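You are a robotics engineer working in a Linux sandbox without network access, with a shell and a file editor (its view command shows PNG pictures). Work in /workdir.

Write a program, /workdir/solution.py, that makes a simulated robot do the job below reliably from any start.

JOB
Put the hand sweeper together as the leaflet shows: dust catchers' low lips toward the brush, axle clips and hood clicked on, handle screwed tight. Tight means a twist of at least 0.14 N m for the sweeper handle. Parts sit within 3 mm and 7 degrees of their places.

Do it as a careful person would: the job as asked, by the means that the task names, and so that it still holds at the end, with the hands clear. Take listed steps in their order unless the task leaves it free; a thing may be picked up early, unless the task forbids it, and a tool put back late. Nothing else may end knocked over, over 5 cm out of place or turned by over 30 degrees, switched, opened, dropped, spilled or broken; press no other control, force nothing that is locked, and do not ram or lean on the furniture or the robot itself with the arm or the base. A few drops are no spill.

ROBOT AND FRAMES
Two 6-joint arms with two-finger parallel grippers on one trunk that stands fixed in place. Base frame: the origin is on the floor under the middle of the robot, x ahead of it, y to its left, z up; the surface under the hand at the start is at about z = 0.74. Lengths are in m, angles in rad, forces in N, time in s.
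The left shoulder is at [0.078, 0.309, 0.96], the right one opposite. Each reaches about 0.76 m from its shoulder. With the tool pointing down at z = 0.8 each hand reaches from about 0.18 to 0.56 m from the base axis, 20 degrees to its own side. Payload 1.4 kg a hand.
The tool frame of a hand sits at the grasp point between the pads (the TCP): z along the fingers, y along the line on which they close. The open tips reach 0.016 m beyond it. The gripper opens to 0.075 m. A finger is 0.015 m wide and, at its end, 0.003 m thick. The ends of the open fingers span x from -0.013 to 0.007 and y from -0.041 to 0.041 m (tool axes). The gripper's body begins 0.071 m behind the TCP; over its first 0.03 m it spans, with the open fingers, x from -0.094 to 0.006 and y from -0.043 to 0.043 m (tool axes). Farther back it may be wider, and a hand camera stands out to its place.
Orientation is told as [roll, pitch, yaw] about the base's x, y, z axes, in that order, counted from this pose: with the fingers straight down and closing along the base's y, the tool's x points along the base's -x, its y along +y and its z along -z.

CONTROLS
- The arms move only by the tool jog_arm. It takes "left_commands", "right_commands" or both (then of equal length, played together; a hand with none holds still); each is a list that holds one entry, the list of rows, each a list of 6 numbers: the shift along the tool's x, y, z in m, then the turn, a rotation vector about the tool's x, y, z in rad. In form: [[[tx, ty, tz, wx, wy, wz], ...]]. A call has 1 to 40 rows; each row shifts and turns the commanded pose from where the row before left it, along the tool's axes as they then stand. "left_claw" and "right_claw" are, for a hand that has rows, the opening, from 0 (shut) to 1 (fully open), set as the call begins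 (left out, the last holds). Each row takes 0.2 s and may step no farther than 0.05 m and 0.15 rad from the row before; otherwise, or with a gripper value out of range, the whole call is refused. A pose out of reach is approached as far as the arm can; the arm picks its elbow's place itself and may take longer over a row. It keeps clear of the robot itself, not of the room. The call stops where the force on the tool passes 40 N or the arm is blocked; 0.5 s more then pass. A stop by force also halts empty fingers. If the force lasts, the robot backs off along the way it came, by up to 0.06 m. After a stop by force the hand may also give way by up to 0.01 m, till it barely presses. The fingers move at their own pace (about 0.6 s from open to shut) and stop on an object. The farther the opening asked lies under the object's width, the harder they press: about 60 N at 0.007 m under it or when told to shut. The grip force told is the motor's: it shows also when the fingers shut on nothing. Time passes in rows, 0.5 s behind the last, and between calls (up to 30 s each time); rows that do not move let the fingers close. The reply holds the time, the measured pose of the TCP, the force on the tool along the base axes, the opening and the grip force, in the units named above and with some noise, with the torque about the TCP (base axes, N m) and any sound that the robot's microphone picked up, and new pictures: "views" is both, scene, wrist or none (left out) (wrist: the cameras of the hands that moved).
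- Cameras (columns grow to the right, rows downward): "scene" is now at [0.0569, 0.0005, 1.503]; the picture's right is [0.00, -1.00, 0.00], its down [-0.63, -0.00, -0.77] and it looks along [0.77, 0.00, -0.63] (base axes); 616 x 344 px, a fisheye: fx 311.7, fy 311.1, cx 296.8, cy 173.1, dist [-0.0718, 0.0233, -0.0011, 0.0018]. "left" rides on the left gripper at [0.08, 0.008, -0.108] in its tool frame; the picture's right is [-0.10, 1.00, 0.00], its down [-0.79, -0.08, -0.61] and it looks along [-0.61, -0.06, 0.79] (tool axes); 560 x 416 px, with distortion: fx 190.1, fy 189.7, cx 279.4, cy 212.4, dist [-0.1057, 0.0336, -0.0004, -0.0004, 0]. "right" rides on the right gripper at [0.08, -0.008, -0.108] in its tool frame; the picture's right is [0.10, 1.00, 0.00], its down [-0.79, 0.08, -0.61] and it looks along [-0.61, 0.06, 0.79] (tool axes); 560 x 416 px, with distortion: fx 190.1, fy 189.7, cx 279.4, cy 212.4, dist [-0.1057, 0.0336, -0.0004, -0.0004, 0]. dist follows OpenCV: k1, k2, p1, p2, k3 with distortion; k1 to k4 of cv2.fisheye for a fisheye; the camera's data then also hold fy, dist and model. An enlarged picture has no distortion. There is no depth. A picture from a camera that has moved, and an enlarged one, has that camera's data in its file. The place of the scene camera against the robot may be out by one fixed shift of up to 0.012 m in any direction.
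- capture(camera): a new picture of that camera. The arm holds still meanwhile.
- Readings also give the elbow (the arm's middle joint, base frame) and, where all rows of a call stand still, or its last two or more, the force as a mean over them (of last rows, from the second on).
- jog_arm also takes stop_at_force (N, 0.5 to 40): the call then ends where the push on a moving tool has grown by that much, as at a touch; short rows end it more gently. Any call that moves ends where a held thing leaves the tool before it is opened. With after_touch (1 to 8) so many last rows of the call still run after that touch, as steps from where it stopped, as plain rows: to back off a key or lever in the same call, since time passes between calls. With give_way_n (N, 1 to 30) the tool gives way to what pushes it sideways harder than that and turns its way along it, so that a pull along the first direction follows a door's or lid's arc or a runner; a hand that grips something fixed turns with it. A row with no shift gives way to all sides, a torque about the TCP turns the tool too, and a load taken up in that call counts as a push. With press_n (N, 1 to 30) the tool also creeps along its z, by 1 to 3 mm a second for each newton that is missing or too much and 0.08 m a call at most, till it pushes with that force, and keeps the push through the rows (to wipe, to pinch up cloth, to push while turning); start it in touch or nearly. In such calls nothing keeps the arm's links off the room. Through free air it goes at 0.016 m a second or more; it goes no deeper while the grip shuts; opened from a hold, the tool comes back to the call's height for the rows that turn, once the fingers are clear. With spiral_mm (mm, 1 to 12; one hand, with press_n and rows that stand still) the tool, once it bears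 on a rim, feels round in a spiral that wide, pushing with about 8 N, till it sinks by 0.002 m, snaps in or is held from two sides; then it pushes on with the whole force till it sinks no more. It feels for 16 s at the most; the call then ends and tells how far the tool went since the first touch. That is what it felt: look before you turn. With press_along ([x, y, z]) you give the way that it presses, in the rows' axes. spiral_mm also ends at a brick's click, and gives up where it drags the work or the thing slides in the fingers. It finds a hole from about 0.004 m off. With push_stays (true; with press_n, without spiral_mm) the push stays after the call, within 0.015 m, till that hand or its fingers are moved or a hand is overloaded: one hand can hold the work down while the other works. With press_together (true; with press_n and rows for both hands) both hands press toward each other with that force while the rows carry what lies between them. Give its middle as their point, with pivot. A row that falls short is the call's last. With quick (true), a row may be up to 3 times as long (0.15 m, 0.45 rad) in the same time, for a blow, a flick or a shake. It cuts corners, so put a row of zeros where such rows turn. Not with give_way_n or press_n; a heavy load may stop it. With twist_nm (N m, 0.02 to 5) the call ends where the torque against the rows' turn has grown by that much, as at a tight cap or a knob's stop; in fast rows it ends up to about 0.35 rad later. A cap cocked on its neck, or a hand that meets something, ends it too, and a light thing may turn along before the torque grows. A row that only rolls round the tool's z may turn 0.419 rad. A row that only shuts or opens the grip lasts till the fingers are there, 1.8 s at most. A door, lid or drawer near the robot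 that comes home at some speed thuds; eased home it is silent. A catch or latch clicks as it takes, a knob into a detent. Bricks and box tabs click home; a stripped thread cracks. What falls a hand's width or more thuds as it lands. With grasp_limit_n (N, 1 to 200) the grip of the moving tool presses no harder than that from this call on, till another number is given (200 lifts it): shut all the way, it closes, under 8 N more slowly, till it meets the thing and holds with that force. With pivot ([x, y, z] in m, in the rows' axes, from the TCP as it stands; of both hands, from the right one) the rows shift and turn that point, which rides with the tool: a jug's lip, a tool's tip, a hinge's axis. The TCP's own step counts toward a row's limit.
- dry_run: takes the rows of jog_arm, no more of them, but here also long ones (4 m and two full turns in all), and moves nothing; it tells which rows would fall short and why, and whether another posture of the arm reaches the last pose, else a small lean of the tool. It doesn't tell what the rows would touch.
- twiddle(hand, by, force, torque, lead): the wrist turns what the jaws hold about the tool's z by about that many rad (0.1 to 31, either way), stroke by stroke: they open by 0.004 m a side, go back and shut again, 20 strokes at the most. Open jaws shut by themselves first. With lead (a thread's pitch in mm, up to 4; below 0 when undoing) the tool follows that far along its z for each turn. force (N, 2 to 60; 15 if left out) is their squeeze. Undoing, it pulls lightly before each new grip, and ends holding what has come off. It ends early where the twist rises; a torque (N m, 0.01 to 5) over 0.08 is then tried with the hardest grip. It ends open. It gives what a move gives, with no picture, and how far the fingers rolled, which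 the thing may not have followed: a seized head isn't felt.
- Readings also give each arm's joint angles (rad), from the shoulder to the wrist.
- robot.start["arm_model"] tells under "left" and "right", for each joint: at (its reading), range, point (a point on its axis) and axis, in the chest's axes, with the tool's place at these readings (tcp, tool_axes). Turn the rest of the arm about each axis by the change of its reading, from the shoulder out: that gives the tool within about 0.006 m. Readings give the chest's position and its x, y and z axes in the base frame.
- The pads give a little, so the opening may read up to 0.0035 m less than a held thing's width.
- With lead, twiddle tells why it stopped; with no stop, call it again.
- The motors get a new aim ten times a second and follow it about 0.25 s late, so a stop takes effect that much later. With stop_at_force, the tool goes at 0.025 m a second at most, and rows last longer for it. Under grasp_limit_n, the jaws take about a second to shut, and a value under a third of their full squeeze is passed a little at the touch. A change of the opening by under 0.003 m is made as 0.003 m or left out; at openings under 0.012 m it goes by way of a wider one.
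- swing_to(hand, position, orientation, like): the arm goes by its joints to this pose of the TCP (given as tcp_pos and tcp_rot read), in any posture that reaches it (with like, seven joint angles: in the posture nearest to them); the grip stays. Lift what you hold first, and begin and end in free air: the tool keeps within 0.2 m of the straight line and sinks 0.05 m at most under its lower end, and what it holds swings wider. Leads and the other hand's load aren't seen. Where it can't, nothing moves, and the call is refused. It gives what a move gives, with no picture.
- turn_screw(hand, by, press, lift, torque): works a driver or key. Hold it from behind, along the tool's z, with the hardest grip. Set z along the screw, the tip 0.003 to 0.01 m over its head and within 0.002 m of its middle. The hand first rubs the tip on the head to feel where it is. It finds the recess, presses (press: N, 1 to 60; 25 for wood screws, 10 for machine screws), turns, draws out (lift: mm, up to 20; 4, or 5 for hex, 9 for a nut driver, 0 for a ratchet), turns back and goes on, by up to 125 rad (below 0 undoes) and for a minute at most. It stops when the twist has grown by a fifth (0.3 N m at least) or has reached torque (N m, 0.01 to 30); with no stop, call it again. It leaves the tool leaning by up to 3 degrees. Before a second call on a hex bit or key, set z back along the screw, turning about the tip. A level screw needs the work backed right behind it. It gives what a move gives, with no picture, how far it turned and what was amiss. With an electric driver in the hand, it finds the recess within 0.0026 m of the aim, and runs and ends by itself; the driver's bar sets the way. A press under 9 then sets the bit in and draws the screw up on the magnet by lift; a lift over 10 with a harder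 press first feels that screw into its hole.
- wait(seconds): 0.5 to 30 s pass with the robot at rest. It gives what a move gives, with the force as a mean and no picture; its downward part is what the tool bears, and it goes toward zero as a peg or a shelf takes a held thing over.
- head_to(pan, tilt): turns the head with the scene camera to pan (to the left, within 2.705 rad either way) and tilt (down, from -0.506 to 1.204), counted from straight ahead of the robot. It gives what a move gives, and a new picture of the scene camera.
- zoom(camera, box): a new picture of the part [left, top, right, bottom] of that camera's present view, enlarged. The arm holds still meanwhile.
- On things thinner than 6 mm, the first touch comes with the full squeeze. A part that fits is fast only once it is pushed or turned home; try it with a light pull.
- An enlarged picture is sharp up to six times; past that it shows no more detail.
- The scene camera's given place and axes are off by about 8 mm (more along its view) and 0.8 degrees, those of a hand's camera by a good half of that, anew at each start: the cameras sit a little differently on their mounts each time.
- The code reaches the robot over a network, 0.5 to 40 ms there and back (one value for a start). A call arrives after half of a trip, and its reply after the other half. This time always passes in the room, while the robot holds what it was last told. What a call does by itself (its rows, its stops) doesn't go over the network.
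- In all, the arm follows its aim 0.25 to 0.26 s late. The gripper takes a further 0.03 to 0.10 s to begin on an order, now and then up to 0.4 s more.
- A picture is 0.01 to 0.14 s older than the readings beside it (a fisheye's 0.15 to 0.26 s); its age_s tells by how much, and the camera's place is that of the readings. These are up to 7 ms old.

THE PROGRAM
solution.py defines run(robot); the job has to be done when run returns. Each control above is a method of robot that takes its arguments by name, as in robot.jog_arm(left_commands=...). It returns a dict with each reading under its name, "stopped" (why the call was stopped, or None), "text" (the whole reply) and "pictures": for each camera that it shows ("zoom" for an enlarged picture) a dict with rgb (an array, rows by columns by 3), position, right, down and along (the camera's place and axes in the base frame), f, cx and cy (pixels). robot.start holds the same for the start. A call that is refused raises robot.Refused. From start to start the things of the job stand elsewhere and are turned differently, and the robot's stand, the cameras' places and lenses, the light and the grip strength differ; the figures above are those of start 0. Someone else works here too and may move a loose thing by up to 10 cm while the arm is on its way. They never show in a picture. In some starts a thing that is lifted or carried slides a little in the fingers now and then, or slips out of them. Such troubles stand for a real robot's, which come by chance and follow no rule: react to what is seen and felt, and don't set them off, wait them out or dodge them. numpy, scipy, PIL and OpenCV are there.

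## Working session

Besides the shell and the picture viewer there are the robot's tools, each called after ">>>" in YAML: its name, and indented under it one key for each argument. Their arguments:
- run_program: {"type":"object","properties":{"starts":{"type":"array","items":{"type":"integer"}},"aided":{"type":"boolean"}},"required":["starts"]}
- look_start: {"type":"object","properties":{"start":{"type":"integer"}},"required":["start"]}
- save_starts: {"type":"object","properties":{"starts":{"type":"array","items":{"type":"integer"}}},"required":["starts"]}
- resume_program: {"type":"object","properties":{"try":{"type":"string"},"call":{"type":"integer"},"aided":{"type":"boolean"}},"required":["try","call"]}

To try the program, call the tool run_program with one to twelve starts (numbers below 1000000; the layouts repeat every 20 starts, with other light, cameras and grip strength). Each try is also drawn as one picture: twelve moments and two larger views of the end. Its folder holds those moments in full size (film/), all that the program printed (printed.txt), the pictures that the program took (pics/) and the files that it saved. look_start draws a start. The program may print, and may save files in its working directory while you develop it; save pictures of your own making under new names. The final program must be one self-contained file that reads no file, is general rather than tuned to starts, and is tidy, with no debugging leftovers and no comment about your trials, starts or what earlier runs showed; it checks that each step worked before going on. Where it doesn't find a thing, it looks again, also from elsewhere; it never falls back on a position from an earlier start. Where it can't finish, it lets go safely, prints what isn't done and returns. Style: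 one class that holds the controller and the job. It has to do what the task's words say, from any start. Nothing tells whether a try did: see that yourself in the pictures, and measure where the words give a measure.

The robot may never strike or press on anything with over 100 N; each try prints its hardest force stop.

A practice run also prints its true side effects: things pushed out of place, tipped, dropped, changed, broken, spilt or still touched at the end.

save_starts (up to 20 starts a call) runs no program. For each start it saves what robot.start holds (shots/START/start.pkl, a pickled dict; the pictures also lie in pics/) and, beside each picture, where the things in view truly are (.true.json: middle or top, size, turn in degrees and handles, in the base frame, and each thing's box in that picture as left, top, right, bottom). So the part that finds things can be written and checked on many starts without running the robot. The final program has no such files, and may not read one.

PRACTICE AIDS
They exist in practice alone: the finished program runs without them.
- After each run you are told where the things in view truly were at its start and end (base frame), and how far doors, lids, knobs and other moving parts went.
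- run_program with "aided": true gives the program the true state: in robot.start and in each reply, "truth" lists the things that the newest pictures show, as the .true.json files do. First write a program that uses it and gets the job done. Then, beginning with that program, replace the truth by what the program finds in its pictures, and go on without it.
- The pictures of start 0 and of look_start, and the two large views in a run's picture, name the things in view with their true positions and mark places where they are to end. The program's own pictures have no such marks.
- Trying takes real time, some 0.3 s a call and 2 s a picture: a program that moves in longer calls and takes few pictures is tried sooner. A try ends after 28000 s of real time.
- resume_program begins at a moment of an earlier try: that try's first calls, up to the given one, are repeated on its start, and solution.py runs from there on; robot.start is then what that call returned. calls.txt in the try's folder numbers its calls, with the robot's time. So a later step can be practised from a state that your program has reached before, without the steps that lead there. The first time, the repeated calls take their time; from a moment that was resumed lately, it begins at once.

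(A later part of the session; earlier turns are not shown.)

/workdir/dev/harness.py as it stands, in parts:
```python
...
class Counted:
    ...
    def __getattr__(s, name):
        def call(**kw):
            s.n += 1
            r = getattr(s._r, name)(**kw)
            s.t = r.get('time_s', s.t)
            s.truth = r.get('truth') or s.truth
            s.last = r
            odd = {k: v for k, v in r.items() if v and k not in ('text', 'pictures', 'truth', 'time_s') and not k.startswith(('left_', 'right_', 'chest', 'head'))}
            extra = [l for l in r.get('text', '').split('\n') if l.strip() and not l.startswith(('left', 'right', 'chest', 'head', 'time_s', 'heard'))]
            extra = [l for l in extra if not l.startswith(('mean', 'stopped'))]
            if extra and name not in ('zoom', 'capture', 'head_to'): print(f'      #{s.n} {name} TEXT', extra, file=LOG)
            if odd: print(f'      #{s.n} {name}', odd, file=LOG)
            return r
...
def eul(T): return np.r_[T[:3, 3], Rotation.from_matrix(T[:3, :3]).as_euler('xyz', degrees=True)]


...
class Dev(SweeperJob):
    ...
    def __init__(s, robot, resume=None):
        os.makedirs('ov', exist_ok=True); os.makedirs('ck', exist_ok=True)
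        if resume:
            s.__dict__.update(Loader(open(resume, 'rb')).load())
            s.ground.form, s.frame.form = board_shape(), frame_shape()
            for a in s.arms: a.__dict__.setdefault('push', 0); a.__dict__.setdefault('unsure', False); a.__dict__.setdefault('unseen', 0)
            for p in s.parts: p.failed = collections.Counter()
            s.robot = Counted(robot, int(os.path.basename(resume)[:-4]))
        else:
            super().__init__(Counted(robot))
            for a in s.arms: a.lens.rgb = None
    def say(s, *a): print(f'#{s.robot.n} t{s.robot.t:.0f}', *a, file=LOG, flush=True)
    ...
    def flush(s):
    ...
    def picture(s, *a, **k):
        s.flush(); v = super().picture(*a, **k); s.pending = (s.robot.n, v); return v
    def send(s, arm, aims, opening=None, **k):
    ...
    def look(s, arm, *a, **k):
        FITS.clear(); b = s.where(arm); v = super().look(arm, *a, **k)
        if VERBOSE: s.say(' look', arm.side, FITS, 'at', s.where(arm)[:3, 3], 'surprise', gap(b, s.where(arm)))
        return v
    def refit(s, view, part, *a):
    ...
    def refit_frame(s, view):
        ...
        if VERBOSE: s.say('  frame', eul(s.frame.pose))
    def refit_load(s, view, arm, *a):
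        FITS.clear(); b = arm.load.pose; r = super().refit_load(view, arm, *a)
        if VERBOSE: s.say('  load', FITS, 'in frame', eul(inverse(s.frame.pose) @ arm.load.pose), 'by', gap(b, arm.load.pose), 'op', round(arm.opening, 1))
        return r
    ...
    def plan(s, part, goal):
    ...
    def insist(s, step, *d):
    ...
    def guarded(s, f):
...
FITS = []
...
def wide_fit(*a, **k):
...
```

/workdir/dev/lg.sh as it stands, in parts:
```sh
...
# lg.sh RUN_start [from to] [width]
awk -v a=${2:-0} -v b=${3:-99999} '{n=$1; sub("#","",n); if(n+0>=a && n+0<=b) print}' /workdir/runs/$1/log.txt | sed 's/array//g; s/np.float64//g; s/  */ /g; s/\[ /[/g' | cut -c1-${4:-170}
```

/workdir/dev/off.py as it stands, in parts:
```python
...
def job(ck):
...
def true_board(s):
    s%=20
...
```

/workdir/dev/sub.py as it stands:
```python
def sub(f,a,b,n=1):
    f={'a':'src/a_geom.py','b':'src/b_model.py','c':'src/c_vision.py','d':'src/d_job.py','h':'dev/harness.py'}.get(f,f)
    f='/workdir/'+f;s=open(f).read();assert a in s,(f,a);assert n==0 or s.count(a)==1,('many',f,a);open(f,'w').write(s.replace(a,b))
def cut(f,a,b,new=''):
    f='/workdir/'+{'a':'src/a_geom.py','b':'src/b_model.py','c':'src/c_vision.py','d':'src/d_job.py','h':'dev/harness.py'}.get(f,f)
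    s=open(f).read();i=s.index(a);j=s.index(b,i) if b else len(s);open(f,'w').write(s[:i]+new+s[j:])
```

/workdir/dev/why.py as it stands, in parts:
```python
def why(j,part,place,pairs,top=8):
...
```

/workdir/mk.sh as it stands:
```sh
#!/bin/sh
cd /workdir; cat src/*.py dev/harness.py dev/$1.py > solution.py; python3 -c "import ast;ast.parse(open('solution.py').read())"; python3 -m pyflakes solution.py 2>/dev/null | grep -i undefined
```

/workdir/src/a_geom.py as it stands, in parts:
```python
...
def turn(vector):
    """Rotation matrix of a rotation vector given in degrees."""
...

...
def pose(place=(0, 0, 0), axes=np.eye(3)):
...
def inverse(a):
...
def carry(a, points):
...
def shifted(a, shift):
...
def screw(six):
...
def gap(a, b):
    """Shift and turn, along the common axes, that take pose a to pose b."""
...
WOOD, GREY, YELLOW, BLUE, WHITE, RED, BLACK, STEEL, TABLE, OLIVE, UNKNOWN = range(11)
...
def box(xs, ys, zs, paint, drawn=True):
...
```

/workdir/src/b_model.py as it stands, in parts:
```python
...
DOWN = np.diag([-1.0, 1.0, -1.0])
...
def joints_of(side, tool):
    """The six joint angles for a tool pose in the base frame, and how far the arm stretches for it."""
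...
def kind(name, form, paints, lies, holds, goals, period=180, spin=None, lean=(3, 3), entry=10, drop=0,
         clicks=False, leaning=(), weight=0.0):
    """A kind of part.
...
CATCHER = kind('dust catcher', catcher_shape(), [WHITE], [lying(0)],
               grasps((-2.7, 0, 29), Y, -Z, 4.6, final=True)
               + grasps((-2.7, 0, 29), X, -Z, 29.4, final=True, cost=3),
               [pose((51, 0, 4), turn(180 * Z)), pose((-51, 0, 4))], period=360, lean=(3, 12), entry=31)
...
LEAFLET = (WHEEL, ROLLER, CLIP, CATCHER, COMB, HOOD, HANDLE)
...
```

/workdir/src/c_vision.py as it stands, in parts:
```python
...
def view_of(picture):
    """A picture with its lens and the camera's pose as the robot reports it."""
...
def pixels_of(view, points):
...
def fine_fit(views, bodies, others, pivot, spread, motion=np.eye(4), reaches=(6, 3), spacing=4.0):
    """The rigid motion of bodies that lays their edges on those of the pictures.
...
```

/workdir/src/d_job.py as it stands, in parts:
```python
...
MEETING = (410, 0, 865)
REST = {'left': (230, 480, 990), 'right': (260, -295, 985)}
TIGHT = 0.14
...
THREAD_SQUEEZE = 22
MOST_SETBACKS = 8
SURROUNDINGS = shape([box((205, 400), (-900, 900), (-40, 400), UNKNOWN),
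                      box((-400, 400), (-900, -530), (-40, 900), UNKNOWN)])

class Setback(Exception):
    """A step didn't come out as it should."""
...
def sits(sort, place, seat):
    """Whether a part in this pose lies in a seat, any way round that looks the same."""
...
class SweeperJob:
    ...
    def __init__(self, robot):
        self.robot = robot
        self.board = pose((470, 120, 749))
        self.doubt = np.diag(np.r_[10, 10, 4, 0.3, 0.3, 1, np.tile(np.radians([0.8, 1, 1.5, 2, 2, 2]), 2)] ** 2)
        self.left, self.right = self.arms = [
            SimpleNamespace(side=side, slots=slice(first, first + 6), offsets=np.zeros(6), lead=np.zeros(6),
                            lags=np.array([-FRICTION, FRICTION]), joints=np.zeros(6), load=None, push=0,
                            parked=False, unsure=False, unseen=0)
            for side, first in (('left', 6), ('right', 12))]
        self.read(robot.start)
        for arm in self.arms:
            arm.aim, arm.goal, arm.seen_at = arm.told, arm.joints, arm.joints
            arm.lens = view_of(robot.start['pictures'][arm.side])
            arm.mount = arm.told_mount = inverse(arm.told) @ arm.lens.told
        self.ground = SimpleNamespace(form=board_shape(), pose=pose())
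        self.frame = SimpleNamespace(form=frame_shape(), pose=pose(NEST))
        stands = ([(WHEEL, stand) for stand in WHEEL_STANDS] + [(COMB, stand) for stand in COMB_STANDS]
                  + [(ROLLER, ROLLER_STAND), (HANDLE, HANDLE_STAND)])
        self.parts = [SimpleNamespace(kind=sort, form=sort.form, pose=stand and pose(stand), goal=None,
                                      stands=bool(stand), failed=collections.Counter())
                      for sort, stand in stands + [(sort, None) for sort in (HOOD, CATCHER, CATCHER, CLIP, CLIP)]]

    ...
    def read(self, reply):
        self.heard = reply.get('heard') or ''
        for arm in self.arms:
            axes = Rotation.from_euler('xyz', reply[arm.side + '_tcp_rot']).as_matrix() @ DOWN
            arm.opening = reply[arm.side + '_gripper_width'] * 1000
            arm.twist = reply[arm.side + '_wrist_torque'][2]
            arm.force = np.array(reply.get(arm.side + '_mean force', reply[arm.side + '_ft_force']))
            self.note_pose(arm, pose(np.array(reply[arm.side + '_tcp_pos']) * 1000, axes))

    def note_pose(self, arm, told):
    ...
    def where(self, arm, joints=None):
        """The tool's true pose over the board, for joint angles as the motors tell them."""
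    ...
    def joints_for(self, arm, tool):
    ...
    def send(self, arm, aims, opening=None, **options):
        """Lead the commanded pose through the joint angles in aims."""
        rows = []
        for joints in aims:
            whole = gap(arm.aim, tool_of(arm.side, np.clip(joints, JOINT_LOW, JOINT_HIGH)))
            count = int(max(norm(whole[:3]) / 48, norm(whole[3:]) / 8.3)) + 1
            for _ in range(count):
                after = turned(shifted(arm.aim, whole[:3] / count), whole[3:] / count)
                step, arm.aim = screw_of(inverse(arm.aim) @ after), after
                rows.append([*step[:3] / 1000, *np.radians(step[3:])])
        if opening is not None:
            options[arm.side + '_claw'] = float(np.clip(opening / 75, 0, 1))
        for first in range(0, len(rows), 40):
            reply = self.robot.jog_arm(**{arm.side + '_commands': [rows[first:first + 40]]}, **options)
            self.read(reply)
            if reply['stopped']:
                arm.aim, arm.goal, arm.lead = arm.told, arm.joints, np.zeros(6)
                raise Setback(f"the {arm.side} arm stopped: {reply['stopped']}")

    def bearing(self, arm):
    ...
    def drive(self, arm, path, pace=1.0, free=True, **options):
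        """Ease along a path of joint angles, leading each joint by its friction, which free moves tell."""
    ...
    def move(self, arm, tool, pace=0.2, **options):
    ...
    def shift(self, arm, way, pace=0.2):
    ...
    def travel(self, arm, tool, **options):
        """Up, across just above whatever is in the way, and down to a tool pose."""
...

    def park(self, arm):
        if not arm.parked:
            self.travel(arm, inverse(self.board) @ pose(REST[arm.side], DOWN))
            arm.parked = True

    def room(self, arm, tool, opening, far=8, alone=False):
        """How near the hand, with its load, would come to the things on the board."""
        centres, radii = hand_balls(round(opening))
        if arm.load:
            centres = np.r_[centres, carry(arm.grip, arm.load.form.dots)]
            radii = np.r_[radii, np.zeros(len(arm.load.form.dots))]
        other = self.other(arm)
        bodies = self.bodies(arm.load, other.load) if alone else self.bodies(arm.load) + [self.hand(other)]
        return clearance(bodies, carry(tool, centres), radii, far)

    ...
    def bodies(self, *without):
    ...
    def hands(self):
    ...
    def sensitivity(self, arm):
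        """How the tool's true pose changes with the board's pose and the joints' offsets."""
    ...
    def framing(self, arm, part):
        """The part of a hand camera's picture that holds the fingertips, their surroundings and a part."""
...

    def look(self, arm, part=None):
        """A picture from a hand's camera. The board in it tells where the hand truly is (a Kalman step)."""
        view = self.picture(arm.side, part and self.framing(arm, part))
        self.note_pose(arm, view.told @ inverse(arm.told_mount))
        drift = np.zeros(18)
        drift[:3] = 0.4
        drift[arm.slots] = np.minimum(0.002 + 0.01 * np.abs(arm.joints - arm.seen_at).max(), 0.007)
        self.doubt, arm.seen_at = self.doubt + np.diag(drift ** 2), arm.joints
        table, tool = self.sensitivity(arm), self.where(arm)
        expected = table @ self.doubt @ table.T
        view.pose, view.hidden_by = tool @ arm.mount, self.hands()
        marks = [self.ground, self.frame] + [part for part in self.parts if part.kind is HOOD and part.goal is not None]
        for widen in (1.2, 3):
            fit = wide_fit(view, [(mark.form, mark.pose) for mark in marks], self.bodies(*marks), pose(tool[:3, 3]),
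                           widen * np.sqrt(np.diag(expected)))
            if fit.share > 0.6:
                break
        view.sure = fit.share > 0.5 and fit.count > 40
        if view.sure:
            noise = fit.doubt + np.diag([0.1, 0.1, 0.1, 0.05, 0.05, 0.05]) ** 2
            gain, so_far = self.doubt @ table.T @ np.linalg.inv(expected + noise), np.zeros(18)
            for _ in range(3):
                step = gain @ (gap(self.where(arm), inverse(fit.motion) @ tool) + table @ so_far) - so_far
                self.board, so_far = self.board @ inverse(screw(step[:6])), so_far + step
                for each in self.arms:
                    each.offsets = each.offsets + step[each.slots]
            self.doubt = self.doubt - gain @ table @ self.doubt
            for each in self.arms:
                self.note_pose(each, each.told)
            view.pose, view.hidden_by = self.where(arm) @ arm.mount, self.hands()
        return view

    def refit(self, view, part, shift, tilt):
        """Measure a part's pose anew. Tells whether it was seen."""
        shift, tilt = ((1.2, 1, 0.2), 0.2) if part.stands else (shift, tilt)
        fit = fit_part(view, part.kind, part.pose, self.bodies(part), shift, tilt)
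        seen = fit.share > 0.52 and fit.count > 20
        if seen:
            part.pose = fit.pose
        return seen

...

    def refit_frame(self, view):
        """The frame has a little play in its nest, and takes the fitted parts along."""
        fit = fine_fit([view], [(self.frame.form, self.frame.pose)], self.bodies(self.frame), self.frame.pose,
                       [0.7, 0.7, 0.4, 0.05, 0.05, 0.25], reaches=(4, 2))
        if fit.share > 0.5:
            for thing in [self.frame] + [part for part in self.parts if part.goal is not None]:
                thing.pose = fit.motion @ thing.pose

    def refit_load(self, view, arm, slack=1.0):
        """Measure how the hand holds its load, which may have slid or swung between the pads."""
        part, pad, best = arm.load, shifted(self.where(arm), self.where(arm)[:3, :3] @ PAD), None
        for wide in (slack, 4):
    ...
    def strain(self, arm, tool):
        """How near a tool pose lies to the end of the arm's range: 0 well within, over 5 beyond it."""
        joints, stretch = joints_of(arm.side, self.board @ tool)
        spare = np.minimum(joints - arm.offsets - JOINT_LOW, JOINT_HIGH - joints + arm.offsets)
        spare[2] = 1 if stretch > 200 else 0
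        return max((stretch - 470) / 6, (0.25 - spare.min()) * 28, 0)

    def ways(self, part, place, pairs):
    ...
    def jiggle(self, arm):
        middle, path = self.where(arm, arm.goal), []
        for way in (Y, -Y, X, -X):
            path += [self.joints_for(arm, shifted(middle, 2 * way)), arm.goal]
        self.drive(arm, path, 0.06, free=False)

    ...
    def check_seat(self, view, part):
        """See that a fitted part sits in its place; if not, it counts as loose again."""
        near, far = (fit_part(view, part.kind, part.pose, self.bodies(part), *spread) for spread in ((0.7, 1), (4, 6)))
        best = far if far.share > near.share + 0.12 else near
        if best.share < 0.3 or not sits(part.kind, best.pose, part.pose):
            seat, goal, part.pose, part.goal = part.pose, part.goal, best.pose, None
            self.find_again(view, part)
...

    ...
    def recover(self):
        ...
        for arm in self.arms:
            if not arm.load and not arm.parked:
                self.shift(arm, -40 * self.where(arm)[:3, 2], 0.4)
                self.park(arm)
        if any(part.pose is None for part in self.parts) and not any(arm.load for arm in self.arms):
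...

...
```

View /tmp/m.jpg

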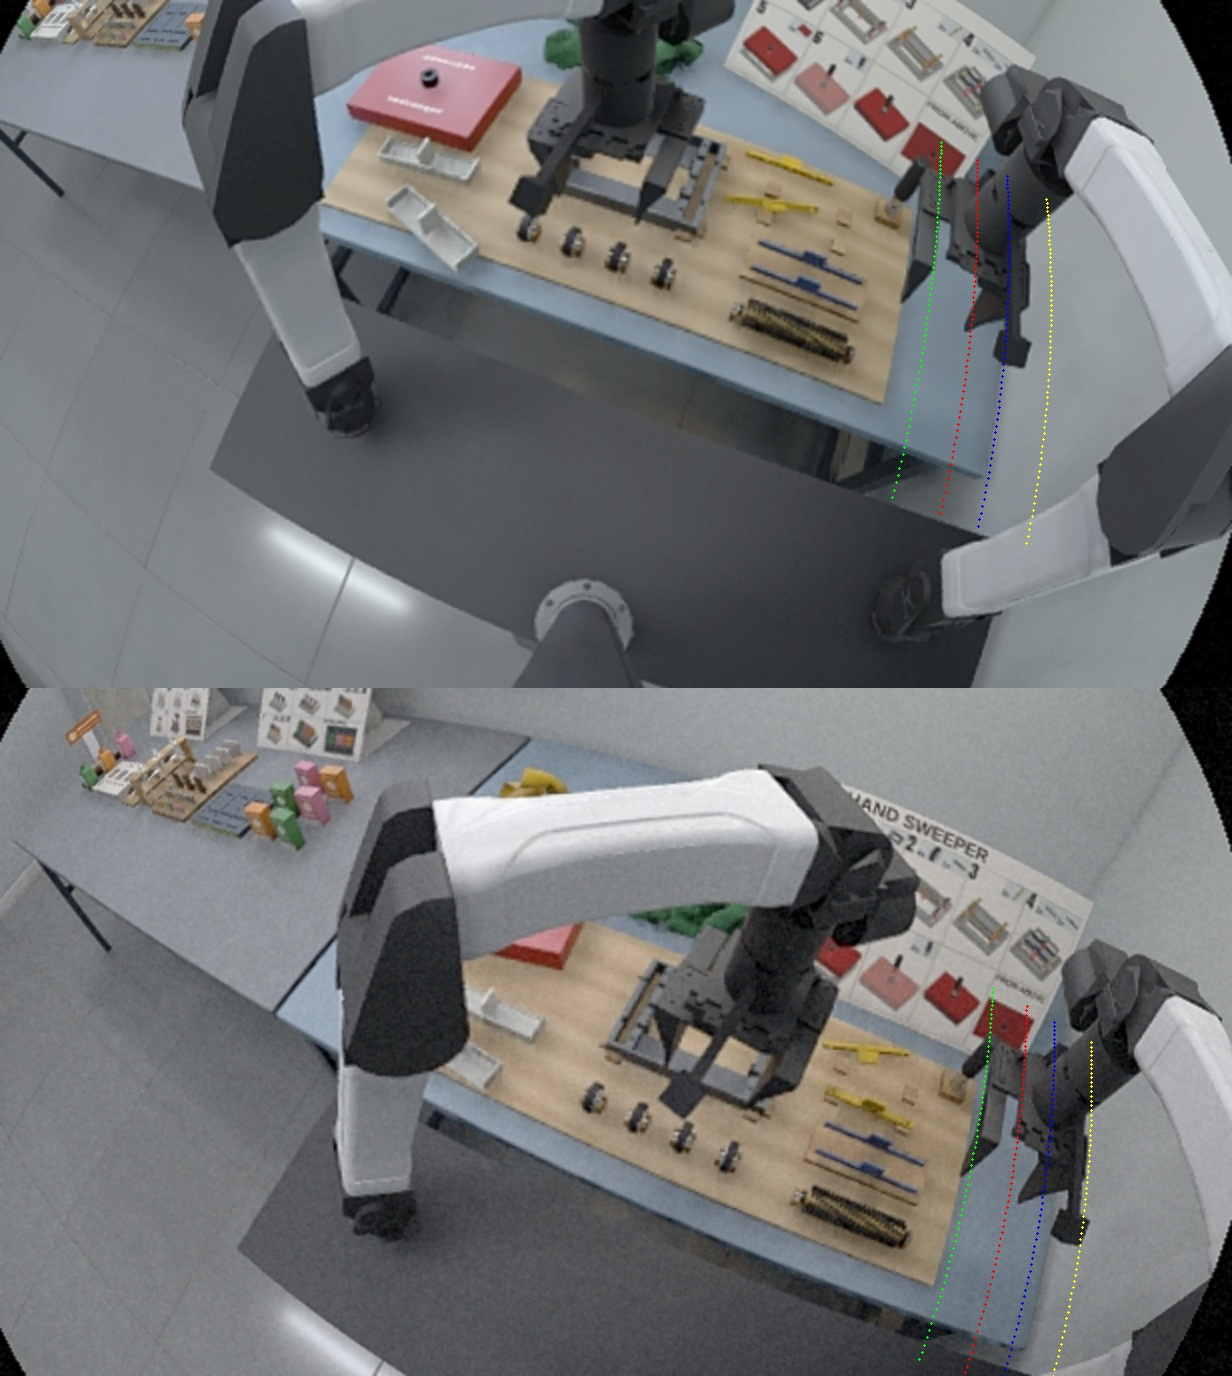

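```bash
cd /workdir && python3 - <<'E'
exec(open('dev/sub.py').read())
sub('d',"'right': (260, -295, 985)}","'right': (260, -345, 985)}")
sub('d',"box((-400, 400), (-900, -530), (-40, 900), UNKNOWN)","box((-400, 400), (-900, -560), (-40, 900), UNKNOWN)")
sub('d',"parked=False, unsure=False, unseen=0)","parked=False, astray=False, unsure=False, unseen=0)")
sub('d',"""            arm.twist = reply[""","""            arm.angles = reply[arm.side + '_joint angles']
            arm.twist = reply[""")
sub('d',"""            if reply['stopped']:
                arm.aim, arm.goal, arm.lead = arm.told, arm.joints, np.zeros(6)
                raise Setback(f"the {arm.side} arm stopped: {reply['stopped']}")
""","""            trouble = reply['stopped'] or next((reply[key] for key in reply if 'out of reach' in key), None)
            if trouble:
                arm.aim, arm.goal, arm.lead, arm.astray = arm.told, arm.joints, np.zeros(6), True
                raise Setback(f'the {arm.side} arm stopped: {trouble}')
""")
cut('d',"    def park(self, arm):","    def room(",'''    def park(self, arm):
        """Take a hand out of the way. After a stop, this also makes its commanded pose known again."""
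        if not arm.parked:
            self.travel(arm, inverse(self.board) @ pose(REST[arm.side], DOWN))
        if arm.astray:
            self.read(self.robot.swing_to(hand=arm.side, position=[value / 1000 for value in REST[arm.side]],
                                          orientation=[0, 0, 0], like=list(arm.angles)))
            arm.aim, arm.goal, arm.lead = pose(REST[arm.side], DOWN), arm.joints, np.zeros(6)
        arm.parked, arm.astray = True, False

''')
cut('d',"    def look(self, arm, part=None):","    def refit(self",'''    def look(self, arm, part=None):
        """A picture from a hand's camera, enlarged round a part if one is given, that tells where the hand is."""
        view = self.picture(arm.side, part and self.framing(arm, part))
        self.note_pose(arm, view.told @ inverse(arm.told_mount))
        drift = np.zeros(18)
        drift[:3] = 0.4
        drift[arm.slots] = np.minimum(0.002 + 0.01 * np.abs(arm.joints - arm.seen_at).max(), 0.007)
        self.doubt, arm.seen_at = self.doubt + np.diag(drift ** 2), arm.joints
        view.sure = self.take_bearings(arm, view) or bool(part and self.take_bearings(arm, self.picture(arm.side)))
        view.pose, view.hidden_by = self.where(arm) @ arm.mount, self.hands()
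        return view

    def take_bearings(self, arm, view):
        """Correct the board's pose and the joints' offsets by the fixed things in a view (a Kalman step)."""
        table, tool = self.sensitivity(arm), self.where(arm)
        view.pose, view.hidden_by = tool @ arm.mount, self.hands()
        marks = [self.ground, self.frame] + [part for part in self.parts
                                             if part.goal is not None and part.kind.spin is None]
        fit = None
        for more in (0, 1, 3):
            doubt = self.doubt + np.diag(np.r_[np.full(3, 3.0), 0, 0, 0.3, np.full(12, 0.005)] * more) ** 2
            trial = wide_fit(view, [(mark.form, mark.pose) for mark in marks], self.bodies(*marks), pose(tool[:3, 3]),
                             1.2 * np.sqrt(np.diag(table @ doubt @ table.T)))
            if not fit or trial.share > fit.share + 0.06:
                fit, before = trial, doubt
            if fit.share > 0.66 or fit.count < ENOUGH_EDGES / 2:
                break
        if fit.share < 0.55 or fit.count < ENOUGH_EDGES:
            return False
        noise = fit.doubt + np.diag([0.1, 0.1, 0.1, 0.05, 0.05, 0.05]) ** 2
        gain, so_far = before @ table.T @ np.linalg.inv(table @ before @ table.T + noise), np.zeros(18)
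        for _ in range(3):
            step = gain @ (gap(self.where(arm), inverse(fit.motion) @ tool) + table @ so_far) - so_far
            self.board, so_far = self.board @ inverse(screw(step[:6])), so_far + step
            for each in self.arms:
                each.offsets = each.offsets + step[each.slots]
        self.doubt = before - gain @ table @ before
        for each in self.arms:
            self.note_pose(each, each.told)
        return True

''')
sub('d',"MOST_SETBACKS = 8\n","MOST_SETBACKS = 8\nENOUGH_EDGES = 70\n")
cut('d',"    def refit_frame(self, view):","    def refit_load(",'''    def refit_frame(self, view):
        """The frame has a little play in its nest, and takes the fitted parts along."""
        fitted = [part for part in self.parts if part.goal is not None]
        rigid = [self.frame] + [part for part in fitted if part.kind.clicks]
        fit = fine_fit([view], [(thing.form, thing.pose) for thing in rigid], self.bodies(*rigid), self.frame.pose,
                       [0.7, 0.7, 0.4, 0.05, 0.05, 0.25], reaches=(4, 2))
        if fit.share > 0.5:
            for thing in [self.frame] + fitted:
                thing.pose = fit.motion @ thing.pose

''')
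sub('d',"""        return max((stretch - 470) / 6, (0.25 - spare.min()) * 28, 0)
""","""        camera = carry(self.board @ tool, (100, 0, -120))
        return max((stretch - 470) / 6, (0.25 - spare.min()) * 28,
                   ((186 if camera[2] < 890 else 140) - camera[0]) / 2.5, 0)
""")
sub('d',"""            path += [self.joints_for(arm, shifted(middle, 2 * way)), arm.goal]
        self.drive(arm, path, 0.06, free=False)""","""            path += [self.joints_for(arm, shifted(middle, 4 * way)), arm.goal]
        self.drive(arm, path, 0.045, free=False)""")
sub('d',"""        if best.share < 0.3 or not sits(part.kind, best.pose, part.pose):""","""        if best is near and near.share > 0.6 and part.kind is CATCHER:
            part.pose = shifted(part.pose, np.clip(gap(part.pose, near.pose)[:3], -1.1, 1.1) * [0.5, 1, 0])
        elif best.share < 0.3 or not sits(part.kind, best.pose, part.pose):""")
sub('d',"""            if not arm.load and not arm.parked:
                self.shift(arm, -40 * self.where(arm)[:3, 2], 0.4)
                self.park(arm)""","""            if not arm.parked and (arm.astray or not arm.load):
                self.shift(arm, 40 * (Z if arm.load else -self.where(arm)[:3, 2]), 0.4)
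                self.park(arm)""")
sub('h',"a.__dict__.setdefault('unseen', 0)","a.__dict__.setdefault('unseen', 0); a.__dict__.setdefault('astray', False)")
sub('h',"and not k.startswith(('left_', 'right_', 'chest', 'head'))}","and not k.startswith(('left_', 'right_', 'chest', 'head')) and 'joints allow' not in k}")
sub('h',"        s.flush(); v = super().picture(*a, **k); s.pending = (s.robot.n, v); return v","        if sys._getframe(1).f_code.co_name == 'look' and len(a) == 1: return super().picture(*a, **k)\n        s.flush(); v = super().picture(*a, **k); s.pending = (s.robot.n, v); return v")
sub('h',"s.say(' look', arm.side, FITS,","s.say(' look' if v.sure else ' look UNSURE', arm.side, FITS,")
E
grep -h "load.*op 3[01]" -B3 runs/028_*/log.txt | grep -c "axle"; grep -h "PICK.*axle" -A12 runs/028_*/log.txt | grep "PICK\|load" | sed 's/array//g; s/  */ /g' | awk '/PICK/{printf "\n%s", $0} /load/{printf " | op %s", $NF}' | cut -c1-170
cat > dev/cover.py <<'E'
exec(open('/workdir/dev/off.py').read());exec(open('/workdir/dev/why.py').read())
def layout(s):
    j=job(f'runs/028_start{s}/ck/9.pkl' if 1<=s<=12 else f'runs/031_start{s or 20}/ck/9.pkl');j.board=pose(true_board(s))
    for a in j.arms:a.joints=a.goal=joints_of(a.side,pose(REST[a.side],DOWN))[0]
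    j.say=lambda *a:None
    return j
def simulate(j,sorts=LEAFLET,talk=True):
    out=[];ok=True
    for sort in LEAFLET:
        for goal in sort.goals:
            if any(p.goal is goal for p in j.parts):continue
            if sort not in sorts:
                p=next(p for p in j.parts if p.kind is sort and p.goal is None);p.goal=goal;p.pose=j.frame.pose@goal;continue
            txt=''
            for step in range(9):
                loose=[a.load for a in j.arms if a.load] or [p for p in j.parts if p.kind is sort and p.goal is None]
                routes=[(r,p) for p in loose[:2] for r in [j.plan(p,goal)] if r]
                if not routes:
                    txt+=' NONE';ok=False
                    if talk:
                        for p in loose:print('   no route',sort.name,eul(p.pose));why(j,p,p.pose,[(a,h) for a in j.arms for h in sort.holds],3)
                    p=loose[0];p.goal=goal;p.pose=j.frame.pose@goal
                    for a in j.arms:a.load=None
                    break
                r,p=min(routes,key=lambda x:x[0].cost);a=r.first.arm
                if a.load is None:
                    p.pose=r.first.place;a.load=p;a.hold=r.first.hold;a.grip=inverse(a.hold.tool);p.stands=False;txt+=f' {a.side[0]}{a.hold.width:g}({r.cost:.0f})'
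                elif r.then=='pass':
                    t=r.taker.arm;t.load=p;t.hold=r.taker.hold;t.grip=inverse(t.hold.tool);a.load=None;txt+=f'>{t.side[0]}{t.hold.width:g}'
                elif r.then=='lay':p.pose=r.place;a.load=None;txt+=' lay'
                else:p.goal=goal;p.pose=j.frame.pose@goal;a.load=None;break
            else:txt+=' LOOP';ok=False
            out.append(sort.name.split()[-1][:4]+txt)
    return ok,' | '.join(out)
if __name__=='__main__' and len(sys.argv)>1 and sys.argv[1]!='lib':
    for s in eval(sys.argv[1]):
        t=time.time();j=layout(s);ok,txt=simulate(j,eval(sys.argv[2]) if len(sys.argv)>2 else LEAFLET);print(s,txt,f'{time.time()-t:.0f}s',flush=True)
E
(python3 dev/cover.py "range(0,10)" > /tmp/c1.txt &  python3 dev/cover.py "range(10,20)" > /tmp/c2.txt; wait); cat /tmp/c1.txt /tmp/c2.txt | sed 's/array//g; s/np.float64//g; s/  */ /g'
```

```text
6

#133 t173 PICK right axle clip [ 77.64 -136.69 5.21 -96.41 -0.06 172.58] tool [ 6.82 -19.81 -9.74] | op 5.2 | op 5.2
#178 t248 PICK right axle clip [ 35.68 -245.81 7.31 -0.01 0. 90. ] tool [ -0.01 -30. 90.01] | op 4.9 | op 4.9
#137 t179 PICK right axle clip [ 125.3 -275.24 5.21 96.5 0.01 116.32] tool [ -0.01 -33.5 26.33] | op 30.7 | op 30.7
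#178 t241 PICK left axle clip [154.13 -77.99 5.2 -96.5 0.05 86.47] tool [ 8.47 -39.74 -98.96]
#188 t260 PICK left axle clip [153.99 -77.17 5.91 -96.17 -0.08 86.31] tool [ 7.11 -29.73 -97.23] | op 5.0 | op 5.0
#146 t191 PICK right axle clip [-121.97 -163.17 5.21 -96.57 0.02 0.76] tool [-6.67 -9.91 1.91] | op 5.1 | op 5.1
#184 t246 PICK right axle clip [ 105.38 -276.26 5.21 96.5 0.01 115.1 ] tool [ -0.02 -33.5 25.11] | op 30.8 | op 30.8
#138 t175 PICK right axle clip [ -25.57 -161.19 5.2 -96.5 0. 5.32] tool [-6.6 -9.93 6.46] | op 5.3 | op 5.3
#182 t235 PICK right axle clip [ 71.11 -244.43 5.21 -96.58 -0.02 138.61] tool [ 7.59 -29.76 -45.17] | op 5.0 | op 5.0
#140 t180 PICK left axle clip [ 126.85 -178.36 5.23 -96.36 -0. 133.56] tool [ 7.34 -29.8 -50.1 ] | op 5.1 | op 5.1
#154 t210 PICK right axle clip [ -40. -144. 5.2 -96.5 0. -180. ] tool [ 6.91 -19.87 -2.36]
#170 t237 PICK right axle clip [ -41.53 -145.3 6.21 -97.78 -0.38 179.82] tool [ 7.89 -9.53 -1.54] | op 5.3 | op 5.3
#209 t301 PICK right axle clip [ 35.75 -245.35 7.3 -0.03 0.02 89.98] tool [ -0.04 -39.98 90. ] | op 4.9 | op 4.9
#137 t183 PICK right axle clip [ 102.97 -259.04 5.22 96.5 -0.06 136.38] tool [ 0.08 -33.5 46.34] | op 30.7 | op 30.7
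#187 t252 PICK right axle clip [ 35.76 -245.45 7.3 -0.02 0.02 90.02] tool [ -0.02 -29.98 90.03] | op 5.0 | op 5.0
#142 t183 PICK right axle clip [ 134.7 -218.94 5.2 96.42 0.03 56.87] tool [ 7.4 -29.77 53.18] | op 5.0 | op 5.0
#186 t254 PICK right axle clip [ 35.79 -245.44 7.3 -0.03 0.01 90. ] tool [ -0.03 -39.99 90.02] | op 5.0 | op 5.0
0 whee l13.2(0) | whee l13.2(0) | whee l13.2(1) | whee l13.2(0) | roll l37(0) | clip r31.6(11)>l5.4 | clip r31.6(16)>l5.4 | catc l4.6(1) | catc l4.6(0) | comb l31.6(2) | comb l31.6(3) | hood l28(0) | hand r26.8(0) 2s
 no route axle clip [ 85.92 -245.4 7.3 -0.04 -0.03 90.03]
 r [5] 5.4 strain 4.4 room 3.9 tips 8 st 492 [0.3 1.1 0.6 1.2 0.5 1.2]
 r [6] 5.4 strain 2.4 room 5.0 tips 8 st 481 [0.2 1.1 0.7 1.1 0.7 1.3]
 r [7] 5.4 strain 1.1 room 2.5 tips 8 st 473 [0.2 1.1 0.8 1. 0.8 1.3]
 no route axle clip [ 35.72 -245.53 7.32 0.01 0. 90.02]
 r [2] 5.4 strain 4.8 room 8 tips 8 st 494 [0.5 1.2 0.6 1.4 0. 1.1]
 r [3] 5.4 strain 1.8 room 8 tips 8 st 475 [0.4 1. 0.8 1.2 0.2 1.1]
 r [4] 5.4 strain 0 room 8 tips 8 st 458 [0.4 1. 1. 1.1 0.3 1.2]
1 whee l13.2(0) | whee l13.2(0) | whee l13.2(1) | whee l13.2(0) | roll l37(0) | clip NONE | clip r5.4(3) | catc l29.4(12) | catc l4.6(0) | comb l31.6(2) | comb l31.6(3) | hood l28(0) | hand r26.8(0) 6s
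 no route wheel [-110.5 -30. 20.5 0. 0. 0. ]
 l [0] 13.2 strain 0 room 8 tips 5.9 st 420 [-0.4 0.8 1.2 1.1 0. 0.4]
 l [1] 13.2 strain 0 room 8 tips 5.9 st 382 [-0.5 0.7 1.5 0.9 0.1 0.5]
 l [2] 13.2 strain 0 room 8 tips 5.9 st 343 [-0.5 0.5 1.7 0.6 0.2 0.5]
 no route wheel [-110.5 -90. 20.5 0. 0. 0. ]
 l [0] 13.2 strain 0 room 8 tips 5.9 st 448 [-0.6 0.9 1. 1.2 0. 0.6]
 l [1] 13.2 strain 0 room 8 tips 5.9 st 412 [-0.6 0.8 1.3 0.9 0.1 0.6]
 l [2] 13.2 strain 0 room 8 tips 5.9 st 377 [-0.6 0.6 1.5 0.7 0.2 0.6]
 no route axle clip [ 149.75 -237.69 5.23 -96.49 -0.02 102.21]
 r [84] 31.6 strain 12.2 room 7.2 tips 3.7 st 540 [ 0.3 1.4 0.2 1.1 -0.1 -0.1]
 r [85] 31.6 strain 5.1 room -5.6 tips 3.9 st 498 [ 0.3 1.3 0.5 0.7 -0.1 -0.1]
 l [30] 5.8 strain 16.4 room -1.4 tips 3.2 st 566 [-0.4 1.4 0.2 1. -0.5 -0.8]
 no route axle clip [ 51.77 -216.19 5.12 -57.71 0.39 65.55]
 r [39] 5.8 strain 5.1 room 1.8 tips 0.8 st 499 [0.1 1.3 0.5 1.2 1. 0.7]
 r [87] 31.6 strain 10.0 room 8 tips 7.5 st 526 [ 0.4 1.3 0.2 1.4 -0.2 -0.9]
 l [11] 5.4 strain 0 room -2.3 tips -0.1 st 394 [-0.7 1. 1.4 -0.3 0.1 -1.4]
 no route axle clip [ 51.77 -216.19 5.12 -57.71 0.39 65.55]
 r [39] 5.8 strain 5.1 room 1.8 tips 0.8 st 499 [0.1 1.3 0.5 1.2 1. 0.7]
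 r [87] 31.6 strain 10.0 room 8 tips 7.5 st 526 [ 0.4 1.3 0.2 1.4 -0.2 -0.9]
 l [11] 5.4 strain 0 room -2.3 tips -0.1 st 394 [-0.7 1. 1.4 -0.3 0.1 -1.4]
2 whee l13.2(1) | whee l13.2(0) | whee NONE | whee l13.2(1) | roll l37(5) | clip NONE | clip NONE | catc l29.4(18) lay l4.6(2) | catc l4.6(0) | comb l31.6(3) | comb l31.6(6) | hood l28(1) | hand r26.8(0) 11s
3 whee l13.2(0) | whee l13.2(0) | whee l13.2(4) | whee l13.2(0) | roll l37(0) | clip r31.6(11)>l5.4 | clip l5.8(12)>r5.4 | catc l29.4(6) | catc l4.6(0) | comb l31.6(1) | comb l31.6(2) | hood l28(0) | hand r26.8(0) 2s
4 whee l13.2(0) | whee l13.2(0) | whee l13.2(1) | whee l13.2(0) | roll l37(0) | clip r5.8(8)>l5.4 | clip r31.6(11)>l5.4 | catc l4.6(1) | catc l29.4(6) | comb l31.6(2) | comb l31.6(3) | hood l28(0) | hand r26.8(0) 2s
5 whee l13.2(0) | whee l13.2(0) | whee l13.2(1) | whee l13.2(0) | roll l37(0) | clip r5.8(9)>l5.4 | clip r5.8(10)>l5.4 | catc l4.6(1) | catc l4.6(0) | comb l31.6(2) | comb l31.6(3) | hood l28(0) | hand r26.8(0) 2s
6 whee l13.2(0) | whee l13.2(0) | whee l13.2(1) | whee l13.2(0) | roll l37(0) | clip l5.8(23) lay r5.8(9)>l5.4 | clip r5.4(3) | catc l29.4(12) | catc l4.6(0) | comb l31.6(2) | comb l31.6(3) | hood l28(0) | hand r26.8(0) 11s
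7 whee l13.2(0) | whee l13.2(0) | whee l13.2(3) | whee l13.2(0) | roll l37(1) | clip r31.6(11)>l5.4 | clip r5.4(1) | catc l29.4(12) | catc l4.6(0) | comb l31.6(6) | comb r31.6(3) | hood l28(0) | hand r26.8(0) 4s
 no route axle clip [ 136.47 -112.56 5.2 96.44 -0.03 82.08]
 l [102] 31.6 strain 6.7 room -0.1 tips 4.6 st 507 [-0.5 1.3 0.4 0.9 0.2 0.3]
 r [78] 5.8 strain 13.6 room 8 tips 3.1 st 549 [0.4 1.4 0.2 1.2 0.7 0.9]
 r [64] 5.8 strain 14.4 room 8 tips 3.1 st 554 [ 0.3 1.4 0.2 1.4 0.4 -2.1]
 no route axle clip [ 97.65 -275.51 5.74 -54.84 -0.22 135.23]
 r [87] 31.6 strain 6.3 room 8 tips 8 st 503 [0.3 1.2 0.5 1.3 0.1 0.5]
 r [13] 5.4 strain 0 room 0.5 tips 0.1 st 297 [ 0.3 0.8 1.9 -0.7 -0.1 -1.3]
 r [12] 5.4 strain 0 room 0.1 tips -0.1 st 311 [ 0.2 0.8 1.8 -0.5 0.2 -1.2]
 no route axle clip [ 97.65 -275.51 5.74 -54.84 -0.22 135.23]
 r [87] 31.6 strain 6.3 room 8 tips 8 st 503 [0.3 1.2 0.5 1.3 0.1 0.5]
 r [13] 5.4 strain 0 room 0.5 tips 0.1 st 297 [ 0.3 0.8 1.9 -0.7 -0.1 -1.3]
 r [12] 5.4 strain 0 room 0.1 tips -0.1 st 311 [ 0.2 0.8 1.8 -0.5 0.2 -1.2]
8 whee l13.2(0) | whee l13.2(0) | whee l13.2(1) | whee l13.2(0) | roll l37(0) | clip NONE | clip NONE | catc l4.6(1) | catc l4.6(0) | comb l31.6(2) | comb l31.6(3) | hood l28(0) | hand r26.8(0) 2s
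9 whee l13.2(0) | whee l13.2(0) | whee l13.2(1) | whee l13.2(0) | roll l37(0) | clip r5.8(13)>l5.4 | clip r5.4(3) | catc l29.4(12) | catc l4.6(0) | comb l31.6(2) | comb l31.6(3) | hood l28(0) | hand r26.8(0) 4s
10 whee l13.2(0) | whee l13.2(0) | whee l13.2(11) lay l13.2(1) | whee l13.2(0) | roll l37(1) | clip r5.8(9)>l5.4 | clip r5.4(0) | catc l29.4(7) | catc l4.6(0) | comb l31.6(3) | comb r31.6(2) | hood l28(0) | hand r26.8(0) 5s
11 whee l13.2(0) | whee l13.2(0) | whee l13.2(3) | whee l13.2(0) | roll l37(1) | clip r5.8(10)>l5.4 | clip r5.4(1) | catc l29.4(12) | catc l4.6(0) | comb l31.6(6) | comb r31.6(3) | hood l28(0) | hand r26.8(0) 4s
12 whee l13.2(0) | whee l13.2(0) | whee l13.2(4) | whee l13.2(0) | roll l37(0) | clip r5.8(9)>l5.4 | clip r5.4(3) | catc l29.4(6) | catc l4.6(0) | comb l31.6(1) | comb l31.6(2) | hood l28(0) | hand r26.8(0) 4s
13 whee l13.2(0) | whee l13.2(0) | whee l13.2(11) lay l13.2(1) | whee l13.2(0) | roll l37(1) | clip r5.8(11)>l5.4 | clip r5.4(0) | catc l4.6(3) | catc l4.6(0) | comb l31.6(3) | comb r31.6(2) | hood l28(0) | hand r26.8(0) 5s
 no route axle clip [ 60.94 -193.36 6.43 -56.38 -0.18 107.51]
 r [87] 31.6 strain 4.6 room 8 tips 8 st 493 [ 0.5 1.1 0.6 1.1 -0. -0.2]
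 r [86] 31.6 strain 10.2 room 8 tips 8 st 527 [ 0.5 1.3 0.2 1.5 -0. -0.2]
 r [2] 5.4 strain 0 room -2.4 tips -1.6 st 320 [ 0.7 0.9 1.8 -0.5 -0.3 1.4]
14 whee l13.2(0) | whee l13.2(0) | whee l13.2(1) | whee l13.2(0) | roll l37(0) | clip r31.6(16)>l5.4 | clip NONE | catc l4.6(1) | catc l4.6(0) | comb l31.6(2) | comb l31.6(3) | hood l28(0) | hand r26.8(0) 6s
15 whee l13.2(0) | whee l13.2(0) | whee l13.2(11) lay l13.2(1) | whee l13.2(0) | roll l37(1) | clip r5.8(9)>l5.4 | clip r31.6(14)>l5.4 | catc l29.4(7) | catc l4.6(19) lay l29.4(6) | comb l31.6(3) | comb r31.6(2) | hood l28(0) | hand r26.8(0) 6s
16 whee l13.2(0) | whee l13.2(0) | whee l13.2(3) | whee l13.2(0) | roll l37(1) | clip r5.8(10)>l5.4 | clip r5.8(10)>l5.4 | catc l29.4(12) | catc l4.6(0) | comb l31.6(6) | comb r31.6(3) | hood l28(4) | hand r26.8(0) 2s
17 whee l13.2(0) | whee l13.2(0) | whee l13.2(4) | whee l13.2(0) | roll l37(0) | clip r5.8(9)>l5.4 | clip r5.4(3) | catc l4.6(4) | catc l4.6(0) | comb l31.6(1) | comb l31.6(2) | hood l28(0) | hand r26.8(0) 4s
 no route wheel [-110.5 -30. 20.5 0. 0. 0. ]
 l [0] 13.2 strain 0 room 8 tips 5.9 st 420 [-0.4 0.8 1.2 1.1 0. 0.4]
 l [1] 13.2 strain 0 room 8 tips 5.9 st 382 [-0.5 0.7 1.5 0.9 0.1 0.5]
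 l [2] 13.2 strain 0 room 8 tips 5.9 st 343 [-0.5 0.5 1.7 0.6 0.2 0.5]
 no route wheel [-110.5 -90. 20.5 0. 0. 0. ]
 l [0] 13.2 strain 0 room 8 tips 5.9 st 448 [-0.6 0.9 1. 1.2 0. 0.6]
 l [1] 13.2 strain 0 room 8 tips 5.9 st 412 [-0.6 0.8 1.3 0.9 0.1 0.6]
 l [2] 13.2 strain 0 room 8 tips 5.9 st 377 [-0.6 0.6 1.5 0.7 0.2 0.6]
 no route axle clip [ 85.8 -245.4 7.38 0.01 -0.01 90.03]
 r [7] 5.4 strain 9.5 room 2.6 tips 8 st 524 [0.2 1.4 0.2 1.3 0.8 1.3]
 r [6] 5.4 strain 10.7 room 5.0 tips 8 st 530 [0.2 1.4 0.2 1.4 0.7 1.3]
 r [5] 5.4 strain 12.5 room 4.0 tips 8 st 541 [0.3 1.3 0.2 1.4 0.5 1.3]
 no route axle clip [ 152.88 -193.14 5.25 96.55 0.07 98.34]
 r [103] 31.6 strain 10.5 room 3.9 tips 5.1 st 531 [ 0.4 1.4 0.2 0.8 -0.2 -0.2]
 l [103] 31.6 strain 20.5 room 3.9 tips 5.1 st 591 [-0.6 1.4 0.2 0.9 0.5 0.6]
 l [56] 5.8 strain 25.3 room 1.2 tips 3.1 st 620 [-0.3 1.4 0.2 1.4 -0.4 2.1]
 no route axle clip [ 152.88 -193.14 5.25 96.55 0.07 98.34]
 r [103] 31.6 strain 10.5 room 3.9 tips 5.1 st 531 [ 0.4 1.4 0.2 0.8 -0.2 -0.2]
 l [103] 31.6 strain 20.5 room 3.9 tips 5.1 st 591 [-0.6 1.4 0.2 0.9 0.5 0.6]
 l [56] 5.8 strain 25.3 room 1.2 tips 3.1 st 620 [-0.3 1.4 0.2 1.4 -0.4 2.1]
18 whee l13.2(1) | whee l13.2(0) | whee NONE | whee l13.2(1) | roll l37(5) | clip NONE | clip NONE | catc l29.4(18) lay l4.6(2) | catc l4.6(0) | comb l31.6(3) | comb l31.6(6) | hood l28(1) | hand r26.8(0) 10s
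19 whee l13.2(0) | whee l13.2(0) | whee l13.2(11) lay l13.2(1) | whee l13.2(0) | roll l37(1) | clip r5.8(9)>l5.4 | clip r5.4(0) | catc l29.4(7) | catc l4.6(0) | comb l31.6(3) | comb r31.6(2) | hood l28(0) | hand r26.8(0) 5s
```

```bash
cd /workdir && cat > dev/t6.py <<'E'
def run(robot):
    j=Dev(robot)
    def f():
        j.insist(j.get_ready)
        arm=j.right
        for pitch in (58,):
            axes=turn(-pitch*Y)@DOWN
            T=pose((120,-145,120),axes)
            j.travel(arm,T);j.look(arm);j.look(arm)
            j.move(arm,pose((120,-145,65),axes));j.look(arm);j.look(arm)
            for z in np.arange(60,10,-3):
                j.move(arm,pose((120,-145,z),axes),0.1,free=False)
                W=j.where(arm);j.say('z',z,eul(W@pose(axes=DOWN)),'lens',carry(W,arm.mount[:3,3]),'F',arm.force)
                if W[2,3]>z+7:break
            j.look(arm);W=j.where(arm);j.say('end',eul(W@pose(axes=DOWN)),'lens',carry(W,arm.mount[:3,3]))
            j.shift(arm,60*Z)
        # side view of the hand
        j.travel(arm,pose((-60,-150,200),turn(90*Z)@DOWN))
        j.look(arm)
        j.move(arm,pose((-60,-150,230),turn(-45*Y)@turn(90*Z)@DOWN));j.look(arm)
        j.pending=None
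        whole=view_of(robot.head_to(pan=0.0,tilt=0.9)['pictures']['scene']);whole.pose=inverse(j.board)@whole.told
        c=pixels_of(whole,carry(j.where(arm),[(20,0,-80)]))[0]
        v=j.picture('scene',np.r_[c-95,c+95]);v.pose=inverse(j.board)@v.told
    j.guarded(f)
E
./mk.sh t6
```

```text
(no output)
```

>>> run_program:
  starts: [1]

```text
start 1: the program ran to its end; ended at 69 s after 37 calls; force stops 0; side effects: none; picture: runs/032_start1/film.png
truly, at the start (base frame, m): brush roller middle [0.352, -0.117, 0.769], turned 0.0 degrees; sweeper wheel middle [0.362, 0.238, 0.769], turned 0.0 degrees; sweeper wheel middle [0.362, 0.178, 0.769], turned 0.0 degrees; sweeper wheel middle [0.362, 0.118, 0.769], turned 0.0 degrees; sweeper wheel middle [0.362, 0.058, 0.769], turned 0.0 degrees; brush comb middle [0.417, -0.117, 0.769], turned -90.0 degrees; brush comb middle [0.457, -0.117, 0.769], turned -90.0 degrees; dust catcher middle [0.321, 0.41, 0.772], turned -112.0 degrees; dust catcher middle [0.422, 0.423, 0.772], turned -90.0 degrees; axle clip middle [0.507, -0.097, 0.768], turned 0.0 degrees; axle clip middle [0.557, -0.097, 0.768], turned 0.0 degrees; sweeper hood middle [0.544, 0.423, 0.777], turned -90.0 degrees; sweeper handle middle [0.597, -0.217, 0.82], turned -90.0 degrees; sweeper work board middle [0.472, 0.148, 0.756], turned -90.0 degrees; sweeper frame middle [0.512, 0.148, 0.766], turned -90.0 degrees
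truly, at the end (base frame, m): brush roller middle [0.352, -0.117, 0.769], turned 0.0 degrees; sweeper wheel middle [0.362, 0.238, 0.769], turned 0.0 degrees; sweeper wheel middle [0.362, 0.178, 0.769], turned 0.0 degrees; sweeper wheel middle [0.362, 0.118, 0.769], turned 0.0 degrees; sweeper wheel middle [0.362, 0.058, 0.769], turned 0.0 degrees; brush comb middle [0.417, -0.117, 0.769], turned -90.0 degrees; brush comb middle [0.457, -0.117, 0.769], turned -90.0 degrees; dust catcher middle [0.321, 0.41, 0.772], turned -112.0 degrees; dust catcher middle [0.422, 0.423, 0.772], turned -90.0 degrees; axle clip middle [0.507, -0.097, 0.768], turned 0.0 degrees; axle clip middle [0.557, -0.097, 0.768], turned 0.0 degrees; sweeper hood middle [0.544, 0.423, 0.777], turned -90.0 degrees; sweeper handle middle [0.597, -0.217, 0.82], turned -90.0 degrees; sweeper work board middle [0.472, 0.148, 0.756], turned -90.0 degrees; sweeper frame middle [0.512, 0.148, 0.766], turned -90.0 degrees
```

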